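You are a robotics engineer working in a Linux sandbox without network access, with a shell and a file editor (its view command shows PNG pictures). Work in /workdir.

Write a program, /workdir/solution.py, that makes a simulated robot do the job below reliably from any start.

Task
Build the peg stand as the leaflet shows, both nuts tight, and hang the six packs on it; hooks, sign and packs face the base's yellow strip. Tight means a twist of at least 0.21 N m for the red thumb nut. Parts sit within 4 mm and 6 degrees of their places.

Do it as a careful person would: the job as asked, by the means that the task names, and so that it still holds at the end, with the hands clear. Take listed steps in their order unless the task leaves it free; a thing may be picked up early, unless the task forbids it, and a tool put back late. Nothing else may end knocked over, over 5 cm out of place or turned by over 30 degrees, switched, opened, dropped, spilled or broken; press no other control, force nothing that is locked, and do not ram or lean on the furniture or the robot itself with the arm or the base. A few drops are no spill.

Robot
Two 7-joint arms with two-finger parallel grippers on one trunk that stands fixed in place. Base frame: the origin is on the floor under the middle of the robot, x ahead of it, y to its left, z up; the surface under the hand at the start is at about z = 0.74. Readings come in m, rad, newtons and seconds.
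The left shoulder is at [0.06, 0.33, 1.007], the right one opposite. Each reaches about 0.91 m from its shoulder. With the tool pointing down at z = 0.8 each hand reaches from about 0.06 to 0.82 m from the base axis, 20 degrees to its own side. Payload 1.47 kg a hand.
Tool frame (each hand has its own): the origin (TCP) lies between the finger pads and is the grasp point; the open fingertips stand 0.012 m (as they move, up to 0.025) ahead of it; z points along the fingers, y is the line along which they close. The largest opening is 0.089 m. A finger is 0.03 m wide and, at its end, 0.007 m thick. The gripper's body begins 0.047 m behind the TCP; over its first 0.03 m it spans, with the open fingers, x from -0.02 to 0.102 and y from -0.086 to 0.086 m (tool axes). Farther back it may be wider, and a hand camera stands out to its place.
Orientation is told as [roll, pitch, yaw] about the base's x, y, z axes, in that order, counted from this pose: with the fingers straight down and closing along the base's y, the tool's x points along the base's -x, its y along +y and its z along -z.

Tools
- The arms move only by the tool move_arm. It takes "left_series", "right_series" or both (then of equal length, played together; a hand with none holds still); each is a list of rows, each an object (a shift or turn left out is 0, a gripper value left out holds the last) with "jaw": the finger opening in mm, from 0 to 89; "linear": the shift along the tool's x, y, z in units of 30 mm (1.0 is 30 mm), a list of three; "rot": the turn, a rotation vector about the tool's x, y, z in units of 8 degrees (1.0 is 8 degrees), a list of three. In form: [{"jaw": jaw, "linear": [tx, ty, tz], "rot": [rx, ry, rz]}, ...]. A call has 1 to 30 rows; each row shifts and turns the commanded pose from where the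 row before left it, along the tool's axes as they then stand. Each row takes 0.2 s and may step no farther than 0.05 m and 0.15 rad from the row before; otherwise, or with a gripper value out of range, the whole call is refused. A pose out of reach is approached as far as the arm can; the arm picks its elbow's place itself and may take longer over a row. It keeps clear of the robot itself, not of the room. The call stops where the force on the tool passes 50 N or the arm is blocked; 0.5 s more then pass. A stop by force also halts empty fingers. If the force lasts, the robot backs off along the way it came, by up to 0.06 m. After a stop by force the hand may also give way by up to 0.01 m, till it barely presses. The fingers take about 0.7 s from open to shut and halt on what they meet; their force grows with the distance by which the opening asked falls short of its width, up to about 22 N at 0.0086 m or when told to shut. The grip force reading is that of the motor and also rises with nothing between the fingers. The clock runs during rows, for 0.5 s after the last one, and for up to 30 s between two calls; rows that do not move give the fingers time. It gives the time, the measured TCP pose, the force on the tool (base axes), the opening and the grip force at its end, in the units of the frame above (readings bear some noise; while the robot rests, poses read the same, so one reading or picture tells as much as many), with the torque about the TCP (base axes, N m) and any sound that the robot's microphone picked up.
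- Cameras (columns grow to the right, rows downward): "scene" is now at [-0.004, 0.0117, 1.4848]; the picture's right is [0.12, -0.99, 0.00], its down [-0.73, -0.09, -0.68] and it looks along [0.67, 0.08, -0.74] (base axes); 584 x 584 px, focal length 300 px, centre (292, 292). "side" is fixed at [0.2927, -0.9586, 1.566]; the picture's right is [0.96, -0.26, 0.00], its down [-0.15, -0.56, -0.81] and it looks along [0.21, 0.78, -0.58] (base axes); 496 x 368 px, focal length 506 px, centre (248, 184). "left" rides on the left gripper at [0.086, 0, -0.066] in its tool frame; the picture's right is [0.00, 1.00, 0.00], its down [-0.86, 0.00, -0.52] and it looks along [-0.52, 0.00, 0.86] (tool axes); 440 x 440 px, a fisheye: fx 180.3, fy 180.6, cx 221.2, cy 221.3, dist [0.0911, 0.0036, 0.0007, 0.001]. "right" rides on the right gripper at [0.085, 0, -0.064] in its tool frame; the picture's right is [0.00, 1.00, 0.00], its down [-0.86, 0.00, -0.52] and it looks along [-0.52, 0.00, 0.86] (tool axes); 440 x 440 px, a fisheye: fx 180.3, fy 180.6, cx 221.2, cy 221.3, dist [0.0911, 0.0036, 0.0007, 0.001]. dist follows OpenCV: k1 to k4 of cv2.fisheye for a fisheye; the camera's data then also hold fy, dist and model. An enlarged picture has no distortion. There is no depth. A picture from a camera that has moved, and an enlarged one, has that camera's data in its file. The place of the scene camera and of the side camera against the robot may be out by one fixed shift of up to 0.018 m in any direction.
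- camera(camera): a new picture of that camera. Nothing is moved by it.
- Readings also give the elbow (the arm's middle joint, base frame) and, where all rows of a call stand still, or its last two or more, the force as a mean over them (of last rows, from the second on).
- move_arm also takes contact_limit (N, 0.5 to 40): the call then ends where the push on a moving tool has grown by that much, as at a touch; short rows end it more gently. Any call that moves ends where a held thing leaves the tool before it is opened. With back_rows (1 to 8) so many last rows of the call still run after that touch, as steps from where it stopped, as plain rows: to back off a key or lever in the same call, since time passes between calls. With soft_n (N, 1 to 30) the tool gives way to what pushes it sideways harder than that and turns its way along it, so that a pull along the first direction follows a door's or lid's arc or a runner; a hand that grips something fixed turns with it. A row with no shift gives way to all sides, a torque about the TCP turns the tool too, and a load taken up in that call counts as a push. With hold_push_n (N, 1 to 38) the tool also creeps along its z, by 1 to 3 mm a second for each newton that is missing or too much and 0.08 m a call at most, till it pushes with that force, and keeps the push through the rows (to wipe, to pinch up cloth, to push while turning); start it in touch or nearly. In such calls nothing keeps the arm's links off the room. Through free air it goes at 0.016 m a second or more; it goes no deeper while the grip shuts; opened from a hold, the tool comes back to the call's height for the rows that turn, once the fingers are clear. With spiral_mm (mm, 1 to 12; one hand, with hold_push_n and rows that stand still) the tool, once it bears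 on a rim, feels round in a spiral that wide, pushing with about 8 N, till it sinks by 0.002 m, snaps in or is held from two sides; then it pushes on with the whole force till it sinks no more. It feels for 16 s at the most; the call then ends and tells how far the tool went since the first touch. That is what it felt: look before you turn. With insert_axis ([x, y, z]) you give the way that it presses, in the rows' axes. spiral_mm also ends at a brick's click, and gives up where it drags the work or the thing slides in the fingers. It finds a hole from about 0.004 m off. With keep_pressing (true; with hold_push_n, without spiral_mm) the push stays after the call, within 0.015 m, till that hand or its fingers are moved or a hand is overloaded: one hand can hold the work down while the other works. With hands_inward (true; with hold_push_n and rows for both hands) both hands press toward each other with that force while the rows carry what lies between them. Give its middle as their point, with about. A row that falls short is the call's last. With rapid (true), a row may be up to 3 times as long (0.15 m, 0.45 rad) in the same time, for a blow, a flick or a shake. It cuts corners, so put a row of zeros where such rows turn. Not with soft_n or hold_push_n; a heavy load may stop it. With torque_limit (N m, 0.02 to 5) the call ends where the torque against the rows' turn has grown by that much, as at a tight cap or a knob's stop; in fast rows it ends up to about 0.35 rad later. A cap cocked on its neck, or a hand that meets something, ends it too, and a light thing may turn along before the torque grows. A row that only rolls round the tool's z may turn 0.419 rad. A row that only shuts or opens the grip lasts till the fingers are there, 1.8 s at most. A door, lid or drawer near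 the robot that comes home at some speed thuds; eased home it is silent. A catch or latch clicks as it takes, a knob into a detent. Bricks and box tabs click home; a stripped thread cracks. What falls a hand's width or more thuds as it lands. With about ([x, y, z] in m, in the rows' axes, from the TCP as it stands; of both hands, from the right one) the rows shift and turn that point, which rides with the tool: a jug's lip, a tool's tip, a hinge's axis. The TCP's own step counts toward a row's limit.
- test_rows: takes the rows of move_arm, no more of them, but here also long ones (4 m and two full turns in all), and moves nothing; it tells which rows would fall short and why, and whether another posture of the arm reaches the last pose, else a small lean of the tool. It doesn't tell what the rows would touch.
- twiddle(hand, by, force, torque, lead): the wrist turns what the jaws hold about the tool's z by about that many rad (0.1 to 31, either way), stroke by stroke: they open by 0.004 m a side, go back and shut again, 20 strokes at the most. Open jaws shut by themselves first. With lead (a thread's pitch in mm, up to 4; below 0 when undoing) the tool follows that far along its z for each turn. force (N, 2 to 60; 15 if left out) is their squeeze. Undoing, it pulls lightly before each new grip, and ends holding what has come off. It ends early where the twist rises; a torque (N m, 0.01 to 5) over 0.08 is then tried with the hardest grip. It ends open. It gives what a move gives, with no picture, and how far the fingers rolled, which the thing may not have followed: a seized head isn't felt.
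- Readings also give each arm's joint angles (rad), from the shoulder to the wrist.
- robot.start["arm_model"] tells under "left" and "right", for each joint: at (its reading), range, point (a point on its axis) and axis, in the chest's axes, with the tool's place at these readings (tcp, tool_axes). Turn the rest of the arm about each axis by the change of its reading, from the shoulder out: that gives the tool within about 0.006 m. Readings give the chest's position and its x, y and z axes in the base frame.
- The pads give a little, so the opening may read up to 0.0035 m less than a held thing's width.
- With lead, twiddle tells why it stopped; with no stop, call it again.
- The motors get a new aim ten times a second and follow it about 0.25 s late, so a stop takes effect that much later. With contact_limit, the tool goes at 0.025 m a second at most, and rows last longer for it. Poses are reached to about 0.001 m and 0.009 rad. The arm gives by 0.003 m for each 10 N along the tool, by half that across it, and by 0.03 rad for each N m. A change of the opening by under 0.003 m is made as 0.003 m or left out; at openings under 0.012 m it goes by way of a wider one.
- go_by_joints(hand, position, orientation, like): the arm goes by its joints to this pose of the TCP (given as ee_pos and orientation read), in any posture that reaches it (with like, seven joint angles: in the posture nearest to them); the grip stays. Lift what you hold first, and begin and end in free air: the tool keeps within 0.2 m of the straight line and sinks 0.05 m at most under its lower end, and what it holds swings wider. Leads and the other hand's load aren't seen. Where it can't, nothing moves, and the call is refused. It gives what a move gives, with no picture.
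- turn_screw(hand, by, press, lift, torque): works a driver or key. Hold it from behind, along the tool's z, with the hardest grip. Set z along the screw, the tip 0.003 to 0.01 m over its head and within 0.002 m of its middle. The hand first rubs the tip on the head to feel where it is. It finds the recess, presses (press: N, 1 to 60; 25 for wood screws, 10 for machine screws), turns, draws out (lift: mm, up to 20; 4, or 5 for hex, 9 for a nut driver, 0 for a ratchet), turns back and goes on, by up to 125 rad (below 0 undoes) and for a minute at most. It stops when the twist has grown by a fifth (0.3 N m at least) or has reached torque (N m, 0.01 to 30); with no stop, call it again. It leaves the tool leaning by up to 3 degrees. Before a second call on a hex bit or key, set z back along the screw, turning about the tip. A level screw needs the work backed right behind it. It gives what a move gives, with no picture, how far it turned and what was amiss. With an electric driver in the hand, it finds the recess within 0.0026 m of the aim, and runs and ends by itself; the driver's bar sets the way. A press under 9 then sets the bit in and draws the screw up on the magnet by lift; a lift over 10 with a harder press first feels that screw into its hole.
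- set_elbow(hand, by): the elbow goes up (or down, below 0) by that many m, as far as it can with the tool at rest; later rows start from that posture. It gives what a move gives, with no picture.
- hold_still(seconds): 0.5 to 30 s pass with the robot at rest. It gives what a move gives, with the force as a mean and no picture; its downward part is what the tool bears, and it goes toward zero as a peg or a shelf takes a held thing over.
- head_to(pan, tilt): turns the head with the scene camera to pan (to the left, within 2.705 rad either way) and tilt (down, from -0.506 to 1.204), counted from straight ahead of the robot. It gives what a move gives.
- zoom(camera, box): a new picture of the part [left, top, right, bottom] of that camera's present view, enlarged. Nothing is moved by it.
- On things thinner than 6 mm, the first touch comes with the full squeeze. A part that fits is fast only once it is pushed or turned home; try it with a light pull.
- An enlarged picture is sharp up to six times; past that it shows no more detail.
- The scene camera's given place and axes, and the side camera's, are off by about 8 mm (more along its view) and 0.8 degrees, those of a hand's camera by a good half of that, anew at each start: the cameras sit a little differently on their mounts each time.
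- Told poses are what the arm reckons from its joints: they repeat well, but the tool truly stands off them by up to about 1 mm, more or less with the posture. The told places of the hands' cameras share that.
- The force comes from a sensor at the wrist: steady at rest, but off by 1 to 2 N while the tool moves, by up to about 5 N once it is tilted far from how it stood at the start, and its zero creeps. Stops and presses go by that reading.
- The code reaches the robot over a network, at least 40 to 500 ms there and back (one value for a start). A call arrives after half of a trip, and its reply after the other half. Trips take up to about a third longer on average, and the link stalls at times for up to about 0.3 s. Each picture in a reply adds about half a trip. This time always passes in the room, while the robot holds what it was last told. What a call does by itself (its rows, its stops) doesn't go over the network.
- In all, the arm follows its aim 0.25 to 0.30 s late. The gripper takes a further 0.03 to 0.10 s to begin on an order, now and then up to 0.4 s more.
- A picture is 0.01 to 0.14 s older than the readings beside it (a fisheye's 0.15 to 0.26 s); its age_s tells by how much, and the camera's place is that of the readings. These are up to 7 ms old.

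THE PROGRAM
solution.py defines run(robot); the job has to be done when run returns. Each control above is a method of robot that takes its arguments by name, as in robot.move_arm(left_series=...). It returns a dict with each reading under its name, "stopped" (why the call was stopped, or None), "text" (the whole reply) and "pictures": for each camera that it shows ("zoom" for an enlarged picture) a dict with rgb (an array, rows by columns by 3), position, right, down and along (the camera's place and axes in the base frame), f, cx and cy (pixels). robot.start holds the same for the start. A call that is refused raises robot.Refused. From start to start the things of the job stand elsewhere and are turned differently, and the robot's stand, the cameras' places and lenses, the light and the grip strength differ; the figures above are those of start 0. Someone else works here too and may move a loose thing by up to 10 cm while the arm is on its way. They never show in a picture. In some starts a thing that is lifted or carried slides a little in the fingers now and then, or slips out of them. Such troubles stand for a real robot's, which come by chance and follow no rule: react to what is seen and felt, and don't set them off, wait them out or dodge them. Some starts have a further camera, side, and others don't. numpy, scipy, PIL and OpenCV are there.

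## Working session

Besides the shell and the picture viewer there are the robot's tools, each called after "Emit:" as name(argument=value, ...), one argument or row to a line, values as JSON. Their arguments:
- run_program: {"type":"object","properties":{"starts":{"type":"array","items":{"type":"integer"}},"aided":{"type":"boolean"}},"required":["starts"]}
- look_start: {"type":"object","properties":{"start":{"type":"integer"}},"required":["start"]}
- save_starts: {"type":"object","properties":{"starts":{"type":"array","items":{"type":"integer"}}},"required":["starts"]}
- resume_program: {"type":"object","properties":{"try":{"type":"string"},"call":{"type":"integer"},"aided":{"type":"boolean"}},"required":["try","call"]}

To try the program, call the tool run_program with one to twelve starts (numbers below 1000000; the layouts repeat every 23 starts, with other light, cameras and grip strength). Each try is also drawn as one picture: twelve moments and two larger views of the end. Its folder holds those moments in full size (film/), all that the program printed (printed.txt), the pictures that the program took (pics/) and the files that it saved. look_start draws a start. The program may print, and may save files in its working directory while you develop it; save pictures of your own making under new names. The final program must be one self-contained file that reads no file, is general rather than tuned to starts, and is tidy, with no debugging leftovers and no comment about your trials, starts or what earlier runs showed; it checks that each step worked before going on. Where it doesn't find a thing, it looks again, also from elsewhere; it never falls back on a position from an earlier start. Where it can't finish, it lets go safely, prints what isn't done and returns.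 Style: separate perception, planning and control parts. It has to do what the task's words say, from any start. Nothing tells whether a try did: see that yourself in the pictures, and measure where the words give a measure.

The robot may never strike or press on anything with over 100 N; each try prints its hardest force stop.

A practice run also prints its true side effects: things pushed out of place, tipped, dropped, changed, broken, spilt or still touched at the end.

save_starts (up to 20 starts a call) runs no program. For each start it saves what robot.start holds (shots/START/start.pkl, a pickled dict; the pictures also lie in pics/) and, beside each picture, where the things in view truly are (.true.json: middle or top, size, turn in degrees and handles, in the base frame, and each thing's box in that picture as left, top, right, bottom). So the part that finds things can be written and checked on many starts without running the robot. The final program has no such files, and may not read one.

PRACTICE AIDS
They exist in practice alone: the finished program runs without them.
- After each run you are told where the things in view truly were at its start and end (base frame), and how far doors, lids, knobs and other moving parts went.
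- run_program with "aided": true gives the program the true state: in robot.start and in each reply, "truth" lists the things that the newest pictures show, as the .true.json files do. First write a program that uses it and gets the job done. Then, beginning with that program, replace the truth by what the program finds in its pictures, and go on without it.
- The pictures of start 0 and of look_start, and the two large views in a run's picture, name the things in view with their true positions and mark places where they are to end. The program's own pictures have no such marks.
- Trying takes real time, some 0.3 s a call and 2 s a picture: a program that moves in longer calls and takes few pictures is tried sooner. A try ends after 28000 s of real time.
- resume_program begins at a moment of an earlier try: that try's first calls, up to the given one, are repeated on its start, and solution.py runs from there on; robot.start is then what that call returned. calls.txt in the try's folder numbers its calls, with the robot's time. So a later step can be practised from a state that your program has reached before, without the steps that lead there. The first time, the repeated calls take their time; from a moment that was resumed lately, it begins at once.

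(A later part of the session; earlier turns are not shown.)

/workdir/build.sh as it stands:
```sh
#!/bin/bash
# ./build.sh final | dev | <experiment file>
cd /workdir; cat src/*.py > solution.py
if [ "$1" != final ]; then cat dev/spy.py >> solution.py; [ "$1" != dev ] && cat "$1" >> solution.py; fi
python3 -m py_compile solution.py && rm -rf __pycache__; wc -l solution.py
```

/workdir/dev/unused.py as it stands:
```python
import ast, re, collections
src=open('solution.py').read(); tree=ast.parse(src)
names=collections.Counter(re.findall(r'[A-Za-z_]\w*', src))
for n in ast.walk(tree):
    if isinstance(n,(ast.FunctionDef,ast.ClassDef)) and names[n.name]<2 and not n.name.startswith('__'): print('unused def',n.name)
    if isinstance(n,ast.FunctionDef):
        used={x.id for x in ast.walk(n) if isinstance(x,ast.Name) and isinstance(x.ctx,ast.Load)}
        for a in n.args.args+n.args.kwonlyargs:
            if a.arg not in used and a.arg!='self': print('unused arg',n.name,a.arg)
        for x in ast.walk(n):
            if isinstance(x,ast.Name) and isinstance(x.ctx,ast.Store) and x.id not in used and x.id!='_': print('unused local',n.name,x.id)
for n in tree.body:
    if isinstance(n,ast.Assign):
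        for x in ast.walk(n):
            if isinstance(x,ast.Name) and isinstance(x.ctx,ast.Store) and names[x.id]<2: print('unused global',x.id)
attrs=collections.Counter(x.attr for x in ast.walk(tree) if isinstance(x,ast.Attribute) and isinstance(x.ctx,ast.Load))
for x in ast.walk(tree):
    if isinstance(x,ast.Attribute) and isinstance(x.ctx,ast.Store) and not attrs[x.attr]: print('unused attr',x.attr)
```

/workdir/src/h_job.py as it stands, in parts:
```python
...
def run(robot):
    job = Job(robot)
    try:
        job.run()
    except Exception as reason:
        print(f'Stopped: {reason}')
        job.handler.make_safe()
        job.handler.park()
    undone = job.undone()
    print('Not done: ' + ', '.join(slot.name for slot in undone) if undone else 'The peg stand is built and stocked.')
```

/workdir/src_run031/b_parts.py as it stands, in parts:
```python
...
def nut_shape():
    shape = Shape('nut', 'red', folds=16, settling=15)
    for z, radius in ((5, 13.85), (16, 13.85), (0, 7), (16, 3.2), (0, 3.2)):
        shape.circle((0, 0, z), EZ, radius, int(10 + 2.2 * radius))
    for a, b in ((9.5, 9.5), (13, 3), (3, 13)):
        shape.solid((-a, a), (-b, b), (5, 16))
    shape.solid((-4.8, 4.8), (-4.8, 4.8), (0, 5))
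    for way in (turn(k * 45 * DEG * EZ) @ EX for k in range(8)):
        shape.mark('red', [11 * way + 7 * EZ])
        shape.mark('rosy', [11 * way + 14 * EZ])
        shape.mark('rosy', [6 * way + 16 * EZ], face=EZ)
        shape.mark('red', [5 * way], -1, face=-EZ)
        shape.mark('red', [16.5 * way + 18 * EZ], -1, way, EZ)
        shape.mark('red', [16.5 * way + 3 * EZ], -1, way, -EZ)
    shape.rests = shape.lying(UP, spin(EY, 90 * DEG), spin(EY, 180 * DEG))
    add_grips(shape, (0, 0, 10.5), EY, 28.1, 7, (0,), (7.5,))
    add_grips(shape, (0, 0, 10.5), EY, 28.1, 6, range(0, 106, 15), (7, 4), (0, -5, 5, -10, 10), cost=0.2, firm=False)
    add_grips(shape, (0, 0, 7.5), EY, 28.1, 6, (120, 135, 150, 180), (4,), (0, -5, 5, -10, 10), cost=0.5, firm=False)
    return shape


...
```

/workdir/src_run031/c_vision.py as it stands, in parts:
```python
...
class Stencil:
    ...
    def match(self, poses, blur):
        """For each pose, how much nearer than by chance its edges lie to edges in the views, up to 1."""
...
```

Emit:
run_program(
  starts=[552,553,554,555,556,557,558,559,560,561,562,563],
  aided=true,
)

```text
start 552: the program ran to its end; ended at 1280 s after 616 calls; force stops 0; side effects: none; picture: runs/036_start552/film.png
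truly, at the start (base frame, m): peg stand base middle [0.657, 0.067, 0.762], turned -90.0 degrees; white post middle [0.789, 0.428, 0.842], turned -92.0 degrees; white post middle [0.785, 0.338, 0.842], turned -92.0 degrees; cross bar middle [0.499, 0.082, 0.748], turned -96.0 degrees; header sign middle [0.786, 0.082, 0.766], turned -87.0 degrees; peg hook middle [0.679, 0.447, 0.775], turned -92.0 degrees; green hand wipes pack middle [0.578, -0.246, 0.798], turned -64.0 degrees; green hand wipes pack middle [0.733, -0.274, 0.798], turned -69.0 degrees; peg hook middle [0.677, 0.387, 0.775], turned -92.0 degrees; pink face wipes pack middle [0.615, -0.328, 0.798], turned -64.0 degrees; pink face wipes pack middle [0.637, -0.219, 0.798], turned -69.0 degrees; peg hook middle [0.675, 0.327, 0.775], turned -92.0 degrees; blue lens wipes pack middle [0.696, -0.192, 0.798], turned -64.0 degrees; blue lens wipes pack middle [0.674, -0.301, 0.798], turned -69.0 degrees; red thumb nut middle [0.594, 0.279, 0.748], turned -105.0 degrees; red thumb nut middle [0.48, 0.487, 0.748], turned 41.0 degrees
truly, at the end (base frame, m): peg stand base middle [0.619, 0.065, 0.762], turned -91.0 degrees; white post middle [0.657, -0.065, 0.84], turned -92.0 degrees; white post middle [0.66, 0.195, 0.84], turned -92.0 degrees; cross bar middle [0.659, 0.065, 0.903], turned -91.0 degrees; header sign middle [0.659, 0.065, 0.937], turned -91.0 degrees; peg hook middle [0.627, -0.015, 0.904], turned -91.0 degrees; green hand wipes pack middle [0.632, 0.146, 0.855], turned -91.0 degrees; green hand wipes pack middle [0.609, 0.146, 0.854], turned -91.0 degrees; peg hook middle [0.63, 0.146, 0.904], turned -91.0 degrees; pink face wipes pack middle [0.632, 0.065, 0.855], turned -91.0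 degrees; pink face wipes pack middle [0.607, 0.065, 0.854], turned -90.0 degrees; peg hook middle [0.628, 0.065, 0.904], turned -91.0 degrees; blue lens wipes pack middle [0.63, -0.015, 0.855], turned -90.0 degrees; blue lens wipes pack middle [0.605, -0.014, 0.854], turned -91.0 degrees; red thumb nut middle [0.657, -0.065, 0.927], turned -133.0 degrees; red thumb nut middle [0.66, 0.195, 0.927], turned 101.0 degrees

start 553: the program ran to its end; ended at 1424 s after 654 calls; force stops 0; side effects: none; picture: runs/036_start553/film.png
truly, at the start (base frame, m): peg stand base middle [0.679, 0.015, 0.762], turned 106.0 degrees; white post middle [0.714, 0.407, 0.842], turned -90.0 degrees; white post middle [0.714, 0.317, 0.842], turned -90.0 degrees; cross bar middle [0.479, 0.026, 0.748], turned -90.0 degrees; header sign middle [0.538, 0.069, 0.766], turned -90.0 degrees; peg hook middle [0.604, 0.422, 0.775], turned -90.0 degrees; green hand wipes pack middle [0.515, -0.247, 0.798], turned -81.0 degrees; green hand wipes pack middle [0.654, -0.321, 0.798], turned -86.0 degrees; peg hook middle [0.604, 0.362, 0.775], turned -90.0 degrees; pink face wipes pack middle [0.525, -0.336, 0.798], turned -81.0 degrees; pink face wipes pack middle [0.579, -0.239, 0.798], turned -86.0 degrees; peg hook middle [0.604, 0.302, 0.775], turned -90.0 degrees; blue lens wipes pack middle [0.644, -0.232, 0.798], turned -81.0 degrees; blue lens wipes pack middle [0.59, -0.329, 0.798], turned -86.0 degrees; red thumb nut middle [0.505, 0.345, 0.76], turned 96.0 degrees; red thumb nut middle [0.525, 0.446, 0.76], turned -86.0 degrees
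truly, at the end (base frame, m): peg stand base middle [0.53, -0.014, 0.762], turned 92.0 degrees; white post middle [0.486, 0.114, 0.84], turned -89.0 degrees; white post middle [0.493, -0.145, 0.84], turned -90.0 degrees; cross bar middle [0.49, -0.015, 0.903], turned -88.0 degrees; header sign middle [0.49, -0.015, 0.937], turned 92.0 degrees; peg hook middle [0.518, 0.066, 0.904], turned 92.0 degrees; green hand wipes pack middle [0.545, -0.093, 0.854], turned 93.0 degrees; green hand wipes pack middle [0.52, -0.094, 0.855], turned 93.0 degrees; peg hook middle [0.52, -0.014, 0.904], turned 92.0 degrees; pink face wipes pack middle [0.517, -0.014, 0.855], turned 92.0 degrees; pink face wipes pack middle [0.541, -0.014, 0.854], turned 92.0 degrees; peg hook middle [0.523, -0.094, 0.904], turned 92.0 degrees; blue lens wipes pack middle [0.515, 0.066, 0.855], turned 93.0 degrees; blue lens wipes pack middle [0.538, 0.066, 0.854], turned 91.0 degrees; red thumb nut middle [0.494, -0.145, 0.927], turned 112.0 degrees; red thumb nut middle [0.487, 0.114, 0.927], turned -119.0 degrees

start 554: the program ran to its end; ended at 1551 s after 675 calls; force stops 0; side effects: none; picture: runs/036_start554/film.png
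truly, at the start (base frame, m): peg stand base middle [0.611, 0.037, 0.762], turned -3.0 degrees; white post middle [0.649, 0.346, 0.842], turned -88.0 degrees; white post middle [0.653, 0.256, 0.842], turned -88.0 degrees; cross bar middle [0.421, -0.026, 0.748], turned -93.0 degrees; header sign middle [0.37, 0.0, 0.766], turned 91.0 degrees; peg hook middle [0.538, 0.357, 0.775], turned -88.0 degrees; green hand wipes pack middle [0.549, -0.292, 0.798], turned -117.0 degrees; green hand wipes pack middle [0.618, -0.434, 0.798], turned -122.0 degrees; peg hook middle [0.541, 0.297, 0.775], turned -88.0 degrees; pink face wipes pack middle [0.505, -0.37, 0.798], turned -117.0 degrees; pink face wipes pack middle [0.606, -0.324, 0.798], turned -122.0 degrees; peg hook middle [0.543, 0.237, 0.775], turned -88.0 degrees; blue lens wipes pack middle [0.663, -0.356, 0.798], turned -117.0 degrees; blue lens wipes pack middle [0.562, -0.402, 0.798], turned -122.0 degrees; red thumb nut middle [0.631, 0.194, 0.75], turned 119.0 degrees; red thumb nut middle [0.729, 0.199, 0.748], turned 52.0 degrees
truly, at the end (base frame, m): peg stand base middle [0.558, 0.086, 0.762], turned -2.0 degrees; white post middle [0.43, 0.129, 0.841], turned -93.0 degrees; white post middle [0.689, 0.121, 0.841], turned 178.0 degrees; cross bar middle [0.56, 0.125, 0.903], turned 178.0 degrees; header sign middle [0.56, 0.125, 0.937], turned -2.0 degrees; peg hook middle [0.56, 0.094, 0.904], turned -2.0 degrees; green hand wipes pack middle [0.48, 0.101, 0.855], turned -3.0 degrees; green hand wipes pack middle [0.479, 0.077, 0.854], turned -1.0 degrees; peg hook middle [0.48, 0.097, 0.904], turned -2.0 degrees; pink face wipes pack middle [0.559, 0.073, 0.854], turned -1.0 degrees; pink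 face wipes pack middle [0.56, 0.099, 0.855], turned -2.0 degrees; peg hook middle [0.639, 0.092, 0.904], turned -2.0 degrees; blue lens wipes pack middle [0.639, 0.07, 0.854], turned -2.0 degrees; blue lens wipes pack middle [0.639, 0.095, 0.855], turned -2.0 degrees; red thumb nut middle [0.689, 0.121, 0.927], turned 160.0 degrees; red thumb nut middle [0.43, 0.129, 0.927], turned -11.0 degrees

start 555: the program ran to its end; ended at 1370 s after 671 calls; force stops 0; side effects: none; picture: runs/036_start555/film.png
truly, at the start (base frame, m): peg stand base middle [0.651, 0.001, 0.762], turned -101.0 degrees; white post middle [0.672, 0.382, 0.842], turned -96.0 degrees; white post middle [0.662, 0.293, 0.842], turned -96.0 degrees; cross bar middle [0.395, -0.081, 0.748], turned 89.0 degrees; header sign middle [0.5, 0.059, 0.766], turned -86.0 degrees; peg hook middle [0.564, 0.409, 0.775], turned -96.0 degrees; green hand wipes pack middle [0.494, -0.302, 0.798], turned -66.0 degrees; green hand wipes pack middle [0.648, -0.338, 0.798], turned -71.0 degrees; peg hook middle [0.557, 0.35, 0.775], turned -96.0 degrees; pink face wipes pack middle [0.527, -0.386, 0.798], turned -66.0 degrees; pink face wipes pack middle [0.554, -0.278, 0.798], turned -71.0 degrees; peg hook middle [0.55, 0.29, 0.775], turned -96.0 degrees; blue lens wipes pack middle [0.615, -0.254, 0.798], turned -66.0 degrees; blue lens wipes pack middle [0.588, -0.362, 0.798], turned -71.0 degrees; red thumb nut middle [0.714, 0.393, 0.751], turned -78.0 degrees; red thumb nut middle [0.678, 0.228, 0.754], turned 0.0 degrees
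truly, at the end (base frame, m): peg stand base middle [0.615, 0.029, 0.762], turned -87.0 degrees; white post middle [0.661, -0.099, 0.84], turned -178.0 degrees; white post middle [0.648, 0.161, 0.84], turned -88.0 degrees; cross bar middle [0.654, 0.03, 0.903], turned 93.0 degrees; header sign middle [0.654, 0.031, 0.937], turned -87.0 degrees; peg hook middle [0.624, 0.029, 0.904], turned -87.0 degrees; green hand wipes pack middle [0.599, 0.108, 0.854], turned -87.0 degrees; green hand wipes pack middle [0.624, 0.11, 0.855], turned -87.0 degrees; peg hook middle [0.629, -0.051, 0.904], turned -87.0 degrees; pink face wipes pack middle [0.627, 0.029, 0.855], turned -84.0 degrees; pink face wipes pack middle [0.603, 0.028, 0.854], turned -87.0 degrees; peg hook middle [0.619, 0.109, 0.904], turned -87.0 degrees; blue lens wipes pack middle [0.608, -0.052, 0.854], turned -86.0 degrees; blue lens wipes pack middle [0.632, -0.051, 0.855], turned -87.0 degrees; red thumb nut middle [0.648, 0.161, 0.927], turned -63.0 degrees; red thumb nut middle [0.661, -0.099, 0.927], turned -107.0 degrees

start 556: the program ran to its end; ended at 1313 s after 634 calls; force stops 0; side effects: none; picture: runs/036_start556/film.png
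truly, at the start (base frame, m): peg stand base middle [0.553, 0.037, 0.762], turned -92.0 degrees; white post middle [0.59, 0.36, 0.842], turned -89.0 degrees; white post middle [0.592, 0.27, 0.842], turned -89.0 degrees; cross bar middle [0.307, 0.128, 0.748], turned -93.0 degrees; header sign middle [0.402, -0.003, 0.766], turned -107.0 degrees; peg hook middle [0.48, 0.372, 0.775], turned -89.0 degrees; green hand wipes pack middle [0.469, -0.277, 0.798], turned -88.0 degrees; green hand wipes pack middle [0.599, -0.367, 0.798], turned -93.0 degrees; peg hook middle [0.481, 0.312, 0.775], turned -89.0 degrees; pink face wipes pack middle [0.469, -0.367, 0.798], turned -88.0 degrees; pink face wipes pack middle [0.534, -0.277, 0.798], turned -93.0 degrees; peg hook middle [0.482, 0.252, 0.775], turned -89.0 degrees; blue lens wipes pack middle [0.599, -0.277, 0.798], turned -88.0 degrees; blue lens wipes pack middle [0.534, -0.367, 0.798], turned -93.0 degrees; red thumb nut middle [0.463, 0.432, 0.748], turned 1.0 degrees; red thumb nut middle [0.418, 0.426, 0.748], turned 114.0 degrees
truly, at the end (base frame, m): peg stand base middle [0.552, 0.036, 0.762], turned -93.0 degrees; white post middle [0.598, 0.165, 0.84], turned -93.0 degrees; white post middle [0.586, -0.096, 0.84], turned 177.0 degrees; cross bar middle [0.592, 0.035, 0.903], turned -92.0 degrees; header sign middle [0.592, 0.035, 0.937], turned -93.0 degrees; peg hook middle [0.558, -0.044, 0.904], turned -92.0 degrees; green hand wipes pack middle [0.567, 0.116, 0.855], turned -93.0 degrees; green hand wipes pack middle [0.542, 0.117, 0.854], turned -92.0 degrees; peg hook middle [0.561, 0.036, 0.904], turned -92.0 degrees; pink face wipes pack middle [0.54, 0.037, 0.854], turned -93.0 degrees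; pink face wipes pack middle [0.563, 0.036, 0.855], turned -93.0 degrees; peg hook middle [0.565, 0.116, 0.904], turned -92.0 degrees; blue lens wipes pack middle [0.561, -0.044, 0.855], turned -93.0 degrees; blue lens wipes pack middle [0.536, -0.043, 0.854], turned -91.0 degrees; red thumb nut middle [0.597, 0.165, 0.927], turned 11.0 degrees; red thumb nut middle [0.585, -0.096, 0.927], turned 97.0 degrees

start 557: the program ran to its end; ended at 1315 s after 649 calls; force stops 0; side effects: none; picture: runs/036_start557/film.png
truly, at the start (base frame, m): peg stand base middle [0.532, 0.02, 0.762], turned 79.0 degrees; white post middle [0.563, 0.394, 0.842], turned -88.0 degrees; white post middle [0.566, 0.304, 0.842], turned -88.0 degrees; cross bar middle [0.327, 0.046, 0.748], turned -93.0 degrees; header sign middle [0.401, 0.006, 0.766], turned -92.0 degrees; peg hook middle [0.453, 0.406, 0.775], turned -88.0 degrees; green hand wipes pack middle [0.305, -0.24, 0.798], turned -88.0 degrees; green hand wipes pack middle [0.435, -0.33, 0.798], turned -93.0 degrees; peg hook middle [0.455, 0.346, 0.775], turned -88.0 degrees; pink face wipes pack middle [0.305, -0.33, 0.798], turned -88.0 degrees; pink face wipes pack middle [0.37, -0.24, 0.798], turned -93.0 degrees; peg hook middle [0.456, 0.286, 0.775], turned -88.0 degrees; blue lens wipes pack middle [0.435, -0.24, 0.798], turned -88.0 degrees; blue lens wipes pack middle [0.37, -0.33, 0.798], turned -93.0 degrees; red thumb nut middle [0.642, 0.414, 0.748], turned 159.0 degrees; red thumb nut middle [0.261, 0.082, 0.748], turned -126.0 degrees
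truly, at the end (base frame, m): peg stand base middle [0.532, 0.02, 0.762], turned 79.0 degrees; white post middle [0.467, -0.1, 0.84], turned -102.0 degrees; white post middle [0.518, 0.156, 0.84], turned -103.0 degrees; cross bar middle [0.493, 0.027, 0.903], turned -101.0 degrees; header sign middle [0.493, 0.029, 0.937], turned 79.0 degrees; peg hook middle [0.538, 0.099, 0.904], turned 79.0 degrees; green hand wipes pack middle [0.502, -0.057, 0.855], turned 78.0 degrees; green hand wipes pack middle [0.528, -0.062, 0.854], turned 79.0 degrees; peg hook middle [0.507, -0.058, 0.904], turned 79.0 degrees; pink face wipes pack middle [0.544, 0.016, 0.854], turned 79.0 degrees; pink face wipes pack middle [0.518, 0.021, 0.855], turned 78.0 degrees; peg hook middle [0.522, 0.021, 0.904], turned 79.0 degrees; blue lens wipes pack middle [0.534, 0.1, 0.855], turned 79.0 degrees; blue lens wipes pack middle [0.558, 0.095, 0.854], turned 78.0 degrees; red thumb nut middle [0.519, 0.156, 0.927], turned 145.0 degrees; red thumb nut middle [0.467, -0.1, 0.927], turned -138.0 degrees

start 558: the program ran to its end; ended at 1229 s after 588 calls; force stops 0; side effects: none; picture: runs/036_start558/film.png
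truly, at the start (base frame, m): peg stand base middle [0.628, 0.067, 0.762], turned 92.0 degrees; white post middle [0.623, 0.44, 0.842], turned -79.0 degrees; white post middle [0.641, 0.352, 0.842], turned -79.0 degrees; cross bar middle [0.428, -0.184, 0.748], turned -87.0 degrees; header sign middle [0.502, 0.053, 0.766], turned -99.0 degrees; peg hook middle [0.512, 0.433, 0.775], turned -79.0 degrees; green hand wipes pack middle [0.542, -0.237, 0.798], turned -59.0 degrees; green hand wipes pack middle [0.699, -0.253, 0.798], turned -64.0 degrees; peg hook middle [0.524, 0.374, 0.775], turned -79.0 degrees; pink face wipes pack middle [0.585, -0.316, 0.798], turned -59.0 degrees; pink face wipes pack middle [0.599, -0.205, 0.798], turned -64.0 degrees; peg hook middle [0.536, 0.315, 0.775], turned -79.0 degrees; blue lens wipes pack middle [0.656, -0.174, 0.798], turned -59.0 degrees; blue lens wipes pack middle [0.642, -0.284, 0.798], turned -64.0 degrees; red thumb nut middle [0.535, 0.255, 0.748], turned -112.0 degrees; red thumb nut middle [0.641, 0.314, 0.76], turned 96.0 degrees
truly, at the end (base frame, m): peg stand base middle [0.516, 0.009, 0.762], turned 107.0 degrees; white post middle [0.44, 0.122, 0.84], turned -74.0 degrees; white post middle [0.517, -0.127, 0.84], turned -163.0 degrees; cross bar middle [0.479, -0.003, 0.903], turned -72.0 degrees; header sign middle [0.479, -0.003, 0.937], turned 108.0 degrees; peg hook middle [0.532, -0.07, 0.904], turned 108.0 degrees; green hand wipes pack middle [0.55, -0.064, 0.854], turned 107.0 degrees; green hand wipes pack middle [0.528, -0.071, 0.855], turned 108.0 degrees; peg hook middle [0.508, 0.006, 0.904], turned 108.0 degrees; pink face wipes pack middle [0.504, 0.005, 0.855], turned 107.0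 degrees; pink face wipes pack middle [0.527, 0.013, 0.854], turned 107.0 degrees; peg hook middle [0.484, 0.082, 0.904], turned 108.0 degrees; blue lens wipes pack middle [0.481, 0.081, 0.855], turned 107.0 degrees; blue lens wipes pack middle [0.502, 0.088, 0.854], turned 106.0 degrees; red thumb nut middle [0.517, -0.127, 0.927], turned -138.0 degrees; red thumb nut middle [0.44, 0.122, 0.927], turned 90.0 degrees

start 559: the program ran to its end; ended at 1417 s after 615 calls; force stops 0; side effects: none; picture: runs/036_start559/film.png
truly, at the start (base frame, m): peg stand base middle [0.634, -0.045, 0.762], turned -70.0 degrees; white post middle [0.625, 0.305, 0.842], turned -98.0 degrees; white post middle [0.612, 0.216, 0.842], turned -98.0 degrees; cross bar middle [0.407, -0.061, 0.748], turned -83.0 degrees; header sign middle [0.475, -0.023, 0.766], turned -88.0 degrees; peg hook middle [0.518, 0.336, 0.775], turned -98.0 degrees; green hand wipes pack middle [0.487, -0.298, 0.798], turned -103.0 degrees; green hand wipes pack middle [0.59, -0.418, 0.798], turned -108.0 degrees; peg hook middle [0.509, 0.277, 0.775], turned -98.0 degrees; pink face wipes pack middle [0.464, -0.385, 0.798], turned -103.0 degrees; pink face wipes pack middle [0.55, -0.315, 0.798], turned -108.0 degrees; peg hook middle [0.501, 0.218, 0.775], turned -98.0 degrees; blue lens wipes pack middle [0.613, -0.331, 0.798], turned -103.0 degrees; blue lens wipes pack middle [0.527, -0.402, 0.798], turned -108.0 degrees; red thumb nut middle [0.713, 0.296, 0.748], turned 47.0 degrees; red thumb nut middle [0.738, 0.152, 0.748], turned -93.0 degrees
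truly, at the end (base frame, m): peg stand base middle [0.599, -0.022, 0.762], turned -81.0 degrees; white post middle [0.617, 0.112, 0.84], turned -82.0 degrees; white post middle [0.659, -0.144, 0.84], turned -82.0 degrees; cross bar middle [0.637, -0.017, 0.903], turned -81.0 degrees; header sign middle [0.637, -0.017, 0.937], turned -81.0 degrees; peg hook middle [0.594, 0.057, 0.904], turned -81.0 degrees; green hand wipes pack middle [0.575, 0.054, 0.854], turned -81.0 degrees; green hand wipes pack middle [0.601, 0.058, 0.855], turned -80.0 degrees; peg hook middle [0.62, -0.1, 0.904], turned -81.0 degrees; pink face wipes pack middle [0.588, -0.024, 0.854], turned -80.0 degrees; pink face wipes pack middle [0.612, -0.021, 0.855], turned -81.0 degrees; peg hook middle [0.607, -0.021, 0.904], turned -81.0 degrees; blue lens wipes pack middle [0.625, -0.1, 0.855], turned -80.0 degrees; blue lens wipes pack middle [0.602, -0.103, 0.854], turned -81.0 degrees; red thumb nut middle [0.617, 0.112, 0.927], turned -14.0 degrees; red thumb nut middle [0.658, -0.144, 0.927], turned -131.0 degrees

start 560: the program ran to its end; ended at 1340 s after 643 calls; force stops 0; side effects: none; picture: runs/036_start560/film.png
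truly, at the start (base frame, m): peg stand base middle [0.71, -0.032, 0.762], turned -88.0 degrees; white post middle [0.78, 0.293, 0.842], turned -90.0 degrees; white post middle [0.78, 0.203, 0.842], turned -90.0 degrees; cross bar middle [0.473, -0.009, 0.748], turned -84.0 degrees; header sign middle [0.539, -0.078, 0.766], turned -88.0 degrees; peg hook middle [0.669, 0.307, 0.775], turned -90.0 degrees; green hand wipes pack middle [0.595, -0.304, 0.798], turned -121.0 degrees; green hand wipes pack middle [0.655, -0.45, 0.798], turned -126.0 degrees; peg hook middle [0.67, 0.247, 0.775], turned -90.0 degrees; pink face wipes pack middle [0.546, -0.38, 0.798], turned -121.0 degrees; pink face wipes pack middle [0.65, -0.34, 0.798], turned -126.0 degrees; peg hook middle [0.67, 0.187, 0.775], turned -90.0 degrees; blue lens wipes pack middle [0.704, -0.375, 0.798], turned -121.0 degrees; blue lens wipes pack middle [0.601, -0.415, 0.798], turned -126.0 degrees; red thumb nut middle [0.793, 0.156, 0.76], turned -45.0 degrees; red thumb nut middle [0.719, 0.387, 0.748], turned 149.0 degrees
truly, at the end (base frame, m): peg stand base middle [0.61, -0.033, 0.762], turned -88.0 degrees; white post middle [0.653, -0.162, 0.84], turned -89.0 degrees; white post middle [0.646, 0.098, 0.841], turned -89.0 degrees; cross bar middle [0.649, -0.032, 0.903], turned -88.0 degrees; header sign middle [0.65, -0.032, 0.937], turned -88.0 degrees; peg hook middle [0.618, -0.032, 0.904], turned -88.0 degrees; green hand wipes pack middle [0.621, 0.048, 0.855], turned -89.0 degrees; green hand wipes pack middle [0.595, 0.047, 0.854], turned -88.0 degrees; peg hook middle [0.616, 0.048, 0.904], turned -88.0 degrees; pink face wipes pack middle [0.598, -0.033, 0.854], turned -88.0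 degrees; pink face wipes pack middle [0.624, -0.032, 0.855], turned -89.0 degrees; peg hook middle [0.621, -0.112, 0.904], turned -88.0 degrees; blue lens wipes pack middle [0.6, -0.113, 0.854], turned -89.0 degrees; blue lens wipes pack middle [0.624, -0.112, 0.855], turned -89.0 degrees; red thumb nut middle [0.653, -0.162, 0.927], turned -137.0 degrees; red thumb nut middle [0.645, 0.098, 0.927], turned 96.0 degrees

start 561: the program ran to its end; ended at 1365 s after 608 calls; force stops 0; side effects: none; picture: runs/036_start561/film.png
truly, at the start (base frame, m): peg stand base middle [0.551, 0.085, 0.762], turned -75.0 degrees; white post middle [0.56, 0.41, 0.842], turned -90.0 degrees; white post middle [0.56, 0.32, 0.842], turned -90.0 degrees; cross bar middle [0.297, 0.054, 0.748], turned 96.0 degrees; header sign middle [0.392, 0.069, 0.766], turned -88.0 degrees; peg hook middle [0.45, 0.425, 0.775], turned -90.0 degrees; green hand wipes pack middle [0.442, -0.199, 0.798], turned -73.0 degrees; green hand wipes pack middle [0.592, -0.251, 0.798], turned -78.0 degrees; peg hook middle [0.45, 0.365, 0.775], turned -90.0 degrees; pink face wipes pack middle [0.466, -0.286, 0.798], turned -73.0 degrees; pink face wipes pack middle [0.505, -0.182, 0.798], turned -78.0 degrees; peg hook middle [0.45, 0.305, 0.775], turned -90.0 degrees; blue lens wipes pack middle [0.568, -0.164, 0.798], turned -73.0 degrees; blue lens wipes pack middle [0.529, -0.268, 0.798], turned -78.0 degrees; red thumb nut middle [0.318, 0.289, 0.754], turned 88.0 degrees; red thumb nut middle [0.403, 0.503, 0.748], turned 60.0 degrees
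truly, at the end (base frame, m): peg stand base middle [0.551, 0.085, 0.762], turned -75.0 degrees; white post middle [0.622, -0.031, 0.84], turned -166.0 degrees; white post middle [0.556, 0.22, 0.84], turned -76.0 degrees; cross bar middle [0.589, 0.095, 0.903], turned 105.0 degrees; header sign middle [0.59, 0.095, 0.937], turned -75.0 degrees; peg hook middle [0.581, 0.01, 0.904], turned -75.0 degrees; green hand wipes pack middle [0.545, 0.166, 0.855], turned -75.0 degrees; green hand wipes pack middle [0.521, 0.159, 0.854], turned -76.0 degrees; peg hook middle [0.56, 0.087, 0.904], turned -75.0 degrees; pink face wipes pack middle [0.541, 0.082, 0.854], turned -77.0 degrees; pink face wipes pack middle [0.563, 0.088, 0.855], turned -77.0 degrees; peg hook middle [0.539, 0.164, 0.904], turned -75.0 degrees; blue lens wipes pack middle [0.584, 0.011, 0.855], turned -75.0 degrees; blue lens wipes pack middle [0.561, 0.005, 0.854], turned -75.0 degrees; red thumb nut middle [0.622, -0.031, 0.927], turned 125.0 degrees; red thumb nut middle [0.555, 0.22, 0.927], turned 1.0 degrees

start 562: the program ran to its end; ended at 1519 s after 710 calls; force stops 0; side effects: none; picture: runs/036_start562/film.png
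truly, at the start (base frame, m): peg stand base middle [0.696, 0.053, 0.762], turned -81.0 degrees; white post middle [0.741, 0.403, 0.842], turned -103.0 degrees; white post middle [0.721, 0.315, 0.842], turned -103.0 degrees; cross bar middle [0.445, -0.018, 0.748], turned -94.0 degrees; header sign middle [0.517, 0.053, 0.766], turned -96.0 degrees; peg hook middle [0.637, 0.442, 0.775], turned -103.0 degrees; green hand wipes pack middle [0.559, -0.195, 0.798], turned -102.0 degrees; green hand wipes pack middle [0.662, -0.314, 0.798], turned -107.0 degrees; peg hook middle [0.623, 0.384, 0.775], turned -103.0 degrees; pink face wipes pack middle [0.536, -0.282, 0.798], turned -102.0 degrees; pink face wipes pack middle [0.622, -0.211, 0.798], turned -107.0 degrees; peg hook middle [0.61, 0.326, 0.775], turned -103.0 degrees; blue lens wipes pack middle [0.685, -0.227, 0.798], turned -102.0 degrees; blue lens wipes pack middle [0.599, -0.298, 0.798], turned -107.0 degrees; red thumb nut middle [0.445, 0.348, 0.748], turned -134.0 degrees; red thumb nut middle [0.752, 0.222, 0.748], turned -136.0 degrees
truly, at the end (base frame, m): peg stand base middle [0.635, 0.073, 0.762], turned -92.0 degrees; white post middle [0.679, 0.202, 0.841], turned -93.0 degrees; white post middle [0.67, -0.058, 0.841], turned 177.0 degrees; cross bar middle [0.674, 0.073, 0.903], turned -92.0 degrees; header sign middle [0.674, 0.073, 0.937], turned -92.0 degrees; peg hook middle [0.646, 0.154, 0.904], turned -92.0 degrees; green hand wipes pack middle [0.651, 0.154, 0.855], turned -93.0 degrees; green hand wipes pack middle [0.627, 0.154, 0.854], turned -93.0 degrees; peg hook middle [0.642, -0.006, 0.904], turned -92.0 degrees; pink face wipes pack middle [0.624, 0.074, 0.854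], turned -92.0 degrees; pink face wipes pack middle [0.65, 0.073, 0.855], turned -92.0 degrees; peg hook middle [0.644, 0.073, 0.904], turned -92.0 degrees; blue lens wipes pack middle [0.647, -0.006, 0.855], turned -92.0 degrees; blue lens wipes pack middle [0.621, -0.006, 0.854], turned -92.0 degrees; red thumb nut middle [0.678, 0.202, 0.927], turned -146.0 degrees; red thumb nut middle [0.669, -0.058, 0.927], turned 59.0 degrees

start 563: the program ran to its end; ended at 1460 s after 671 calls; force stops 0; side effects: none; picture: runs/036_start563/film.png
truly, at the start (base frame, m): peg stand base middle [0.701, 0.036, 0.762], turned -100.0 degrees; white post middle [0.679, 0.396, 0.842], turned -91.0 degrees; white post middle [0.678, 0.306, 0.842], turned -91.0 degrees; cross bar middle [0.46, 0.015, 0.748], turned 85.0 degrees; header sign middle [0.542, 0.073, 0.766], turned -90.0 degrees; peg hook middle [0.569, 0.412, 0.775], turned -91.0 degrees; green hand wipes pack middle [0.623, -0.207, 0.798], turned -115.0 degrees; green hand wipes pack middle [0.697, -0.346, 0.798], turned -120.0 degrees; peg hook middle [0.568, 0.352, 0.775], turned -91.0 degrees; pink face wipes pack middle [0.582, -0.287, 0.798], turned -115.0 degrees; pink face wipes pack middle [0.681, -0.236, 0.798], turned -120.0 degrees; peg hook middle [0.567, 0.292, 0.775], turned -91.0 degrees; blue lens wipes pack middle [0.738, -0.266, 0.798], turned -115.0 degrees; blue lens wipes pack middle [0.64, -0.316, 0.798], turned -120.0 degrees; red thumb nut middle [0.562, 0.459, 0.75], turned 168.0 degrees; red thumb nut middle [0.497, 0.237, 0.748], turned -106.0 degrees
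truly, at the end (base frame, m): peg stand base middle [0.607, 0.032, 0.762], turned -101.0 degrees; white post middle [0.671, 0.152, 0.841], turned -102.0 degrees; white post middle [0.621, -0.102, 0.84], turned 168.0 degrees; cross bar middle [0.646, 0.025, 0.903], turned 79.0 degrees; header sign middle [0.646, 0.025, 0.937], turned -101.0 degrees; peg hook middle [0.631, 0.109, 0.904], turned -101.0 degrees; green hand wipes pack middle [0.608, 0.114, 0.854], turned -100.0 degrees; green hand wipes pack middle [0.632, 0.11, 0.855], turned -103.0 degrees; peg hook middle [0.616, 0.032, 0.904], turned -101.0 degrees; pink face wipes pack middle [0.597, 0.035, 0.854], turned -101.0 degrees; pink face wipes pack middle [0.619, 0.031, 0.855], turned -102.0 degrees; peg hook middle [0.6, -0.047, 0.904], turned -101.0 degrees; blue lens wipes pack middle [0.604, -0.047, 0.855], turned -103.0 degrees; blue lens wipes pack middle [0.581, -0.043, 0.854], turned -101.0 degrees; red thumb nut middle [0.621, -0.102, 0.927], turned 80.0 degrees; red thumb nut middle [0.67, 0.152, 0.927], turned -144.0 degrees
```

```bash
cd /workdir; for d in runs/036_start*; do echo "${d##*start}: $(grep -E "MISHAP #|BUG|NUDGE|little off|Not done|built" $d/log.txt | sed "s/ MISHAP //; s/Mishap(//; s/The peg stand is built and stocked./OK/" | cut -c1-70 | tr '\n' ';')"; done
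```

```text
552: OK;
553: OK;
554: OK;
555: OK;
556: #346 'the fingers did not close on the nut as they should');OK;
557: #521 'the pack slipped');#552 'the pack slipped');OK;
558: OK;
559: OK;
560: OK;
561: OK;
562: #356 'the nut is not where it was');OK;
563: #394 'the fingers did not close on the nut as they should');OK;
```

```bash
cd /workdir; for s in 556 563; do echo "-- $s"; grep -B16 "MISHAP #" runs/036_start$s/log.txt | grep -E "HOP|inspect|conta|jaw0" | sed 's/J\[[^]]*\]//' | cut -c1-150; grep -A45 "MISHAP #" runs/036_start$s/log.txt | grep -E "HOP|inspect|study|jaw0" | sed 's/J\[[^]]*\]//' | cut -c1-150 | head -4; done; echo; grep -h -A14 "HOP.* nut" runs/036_start*/log.txt | grep -o "jaw0 .* w[0-9.]*" | grep -o "w[0-9.]*$" | sort | uniq -c | awk '{printf "%s×%s ", $2, $1}'
```

```text
-- 556
 HOP left nut [416.9 425.6 740. ] y-81 l0 -> [586.2 -96.  919. ] y-93 l0 slot grip [ 0.  0. 28.] y0 t0 w28 c0.0 cpu 92
 o0341 inspect 0.1s   nut e[-1.7 -0.7  0.2] a4 t0/0
   #343 740s L 6 conta=6 [416.1 425.4 767.9] y-81 t0 F[0.2 0.  0.2] w41.1   
   #344 742s L 1 jaw0  [416.1 425.4 768. ] y-81 t0 F[ 0.1 -0.2  0.5] w26.6   
 o0364 study 8.0s nut at [420.8 430.2 739.9]: True  nut e[-0.6 -0.8  0.3] a-3 t0/0
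 HOP left nut [415.4 425.2 740.3] y88 l0 -> [586.2 -96.  919. ] y87 l0 slot grip [ 0.  0. 28.] y0 t0 w28 c0.0 cpu 101
 o0369 inspect 0.1s   nut e[ 0.1  0.3 -0.1] a-9 t0/0
   #374 802s L 1 jaw0  [416.6 426.5 768.1] y88 t0 F[ 0.4 -0.3  0.3] w28.1   
-- 563
 HOP right nut [465.2   3.9 740.3] y116 l0 -> [ 622.9 -103.1  919. ] y79 l0 slot grip [ 0.  0. 28.] y0 t0 w28 c0.0 cpu 101
 o0385 inspect 0.1s   nut e[-0.   0.6 -0.3] a-8 t0/0
   #389 842s R 5 conta=6 [466.3   5.1 768.4] y116 t0 F[-0.1 -0.3  0.2] w42.5   
   #390 842s R 1 conta=6 [466.1   4.9 767.1] y115 t0 F[-0.1  0.1  0.2] w42.5   
   #391 844s R 1 conta=6 [466.    4.4 768.2] y116 t0 F[ 0.1 -0.4 -0.3] w42.5   
   #392 845s R 1 jaw0  [466.2   4.2 768.4] y116 t0 F[-0.1  0.  -0.1] w26.8   
 o0413 study 7.9s nut at [471.4   4.1 740.3]: True  nut e[-0.2 -0.4 -0.6] a5 t0/0
 HOP right nut [465.8   3.6 740. ] y-37 l0 -> [ 622.9 -103.1  919. ] y-101 l0 slot grip [ 0.  0. 28.] y0 t0 w28 c0.0 cpu 111
 o0419 inspect 0.1s   nut e[ 1.5 -0.9 -0.4] a-7 t0/0
   #425 921s R 1 jaw0  [467.3   3.5 767.9] y-37 t0 F[-0.4  0.1  0.1] w27.3   

w26.6×1 w26.8×1 w27.2×7 w27.3×4 w27.4×2 w27.5×6 w27.6×5 w27.7×2 w27.8×3 w27.9×2 w28.0×3 w28.1×4 
```

```bash
cd /workdir && python3 - <<'E'
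import re,glob,collections,numpy as np
D=collections.defaultdict(list)
for f in glob.glob('runs/02[6-9]_*/log.txt')+glob.glob('runs/03[2-6]_*/log.txt'):
    key=None;held=False
    for l in open(f):
        m=re.match(r' HOP \w+ (\w+) .* w(\d+) c',l)
        if m: key=('pack' if m[1] in('green','pink','blue') else m[1],m[2]);held=False;continue
        m=re.match(r'   #\d+ \d+s [LR] (\w+)( jaw(\d+))? .* w([\d.]+) J',l)
        if m and key:
            if m[1]=='twiddle' : key=None;continue
            if m[3] is not None:
                if held: key=None;continue
                held=int(m[3])<int(key[1])
            if held: D[key].append(float(m[4]))
for k,v in sorted(D.items()):
    v=np.array(v); ok=v[np.abs(v-int(k[1]))<3]
    if len(ok): print(k,len(v),np.percentile(ok,[0,1,50,99,100]).round(1))
E
sed -i 's/EY, 28.1, /EY, 27.5, /' src/b_parts.py; sed -i 's/EY, 27.5, 7, /EY, 27.5, 7.3, /; s/EY, 27.5, 6, /EY, 27.5, 6.3, /' src/b_parts.py; grep -n "27.5" src/b_parts.py; awk 'length>120 {print FILENAME": "FNR}' src/*.py
```

```text
('bar', '20') 10 [19.9 19.9 20.  20.1 20.1]
('bar', '25') 416 [24.7 24.7 24.8 25.3 25.3]
('hook', '20') 5 [19.9 19.9 19.9 19.9 19.9]
('hook', '26') 1259 [26.2 26.2 26.5 27.  27.6]
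('hook', '4') 24 [4.3 4.3 4.3 4.4 4.4]
('nut', '28') 874 [26.6 26.9 27.6 28.1 28.1]
('pack', '21') 19 [19.3 19.7 21.6 22.1 22.1]
('pack', '55') 2420 [52.2 55.1 55.2 55.7 56. ]
('post', '16') 712 [15.8 15.8 16.  16.1 16.1]
('sign', '3') 421 [2.6 2.6 2.8 3.2 3.3]
177:    add_grips(shape, (0, 0, 10.5), EY, 27.5, 7.3, (0,), (7.5,))
178:    add_grips(shape, (0, 0, 10.5), EY, 27.5, 6.3, range(0, 106, 15), (7, 4), (0, -5, 5, -10, 10), cost=0.2, firm=False)
179:    add_grips(shape, (0, 0, 7.5), EY, 27.5, 6.3, (120, 135, 150, 180), (4,), (0, -5, 5, -10, 10), cost=0.5, firm=False)
```

```bash
cd /workdir && ./build.sh final && grep -c "def experiment\|dev only" solution.py; awk 'length>120' src/*.py | wc -l; python3 dev/unused.py; wc -l solution.py; python3 -c "import ast;ast.parse(open('solution.py').read())"; grep -n "truth\|open(\|pickle\|imwrite" solution.py
```

```text
2768 solution.py
0
0
2768 solution.py
```

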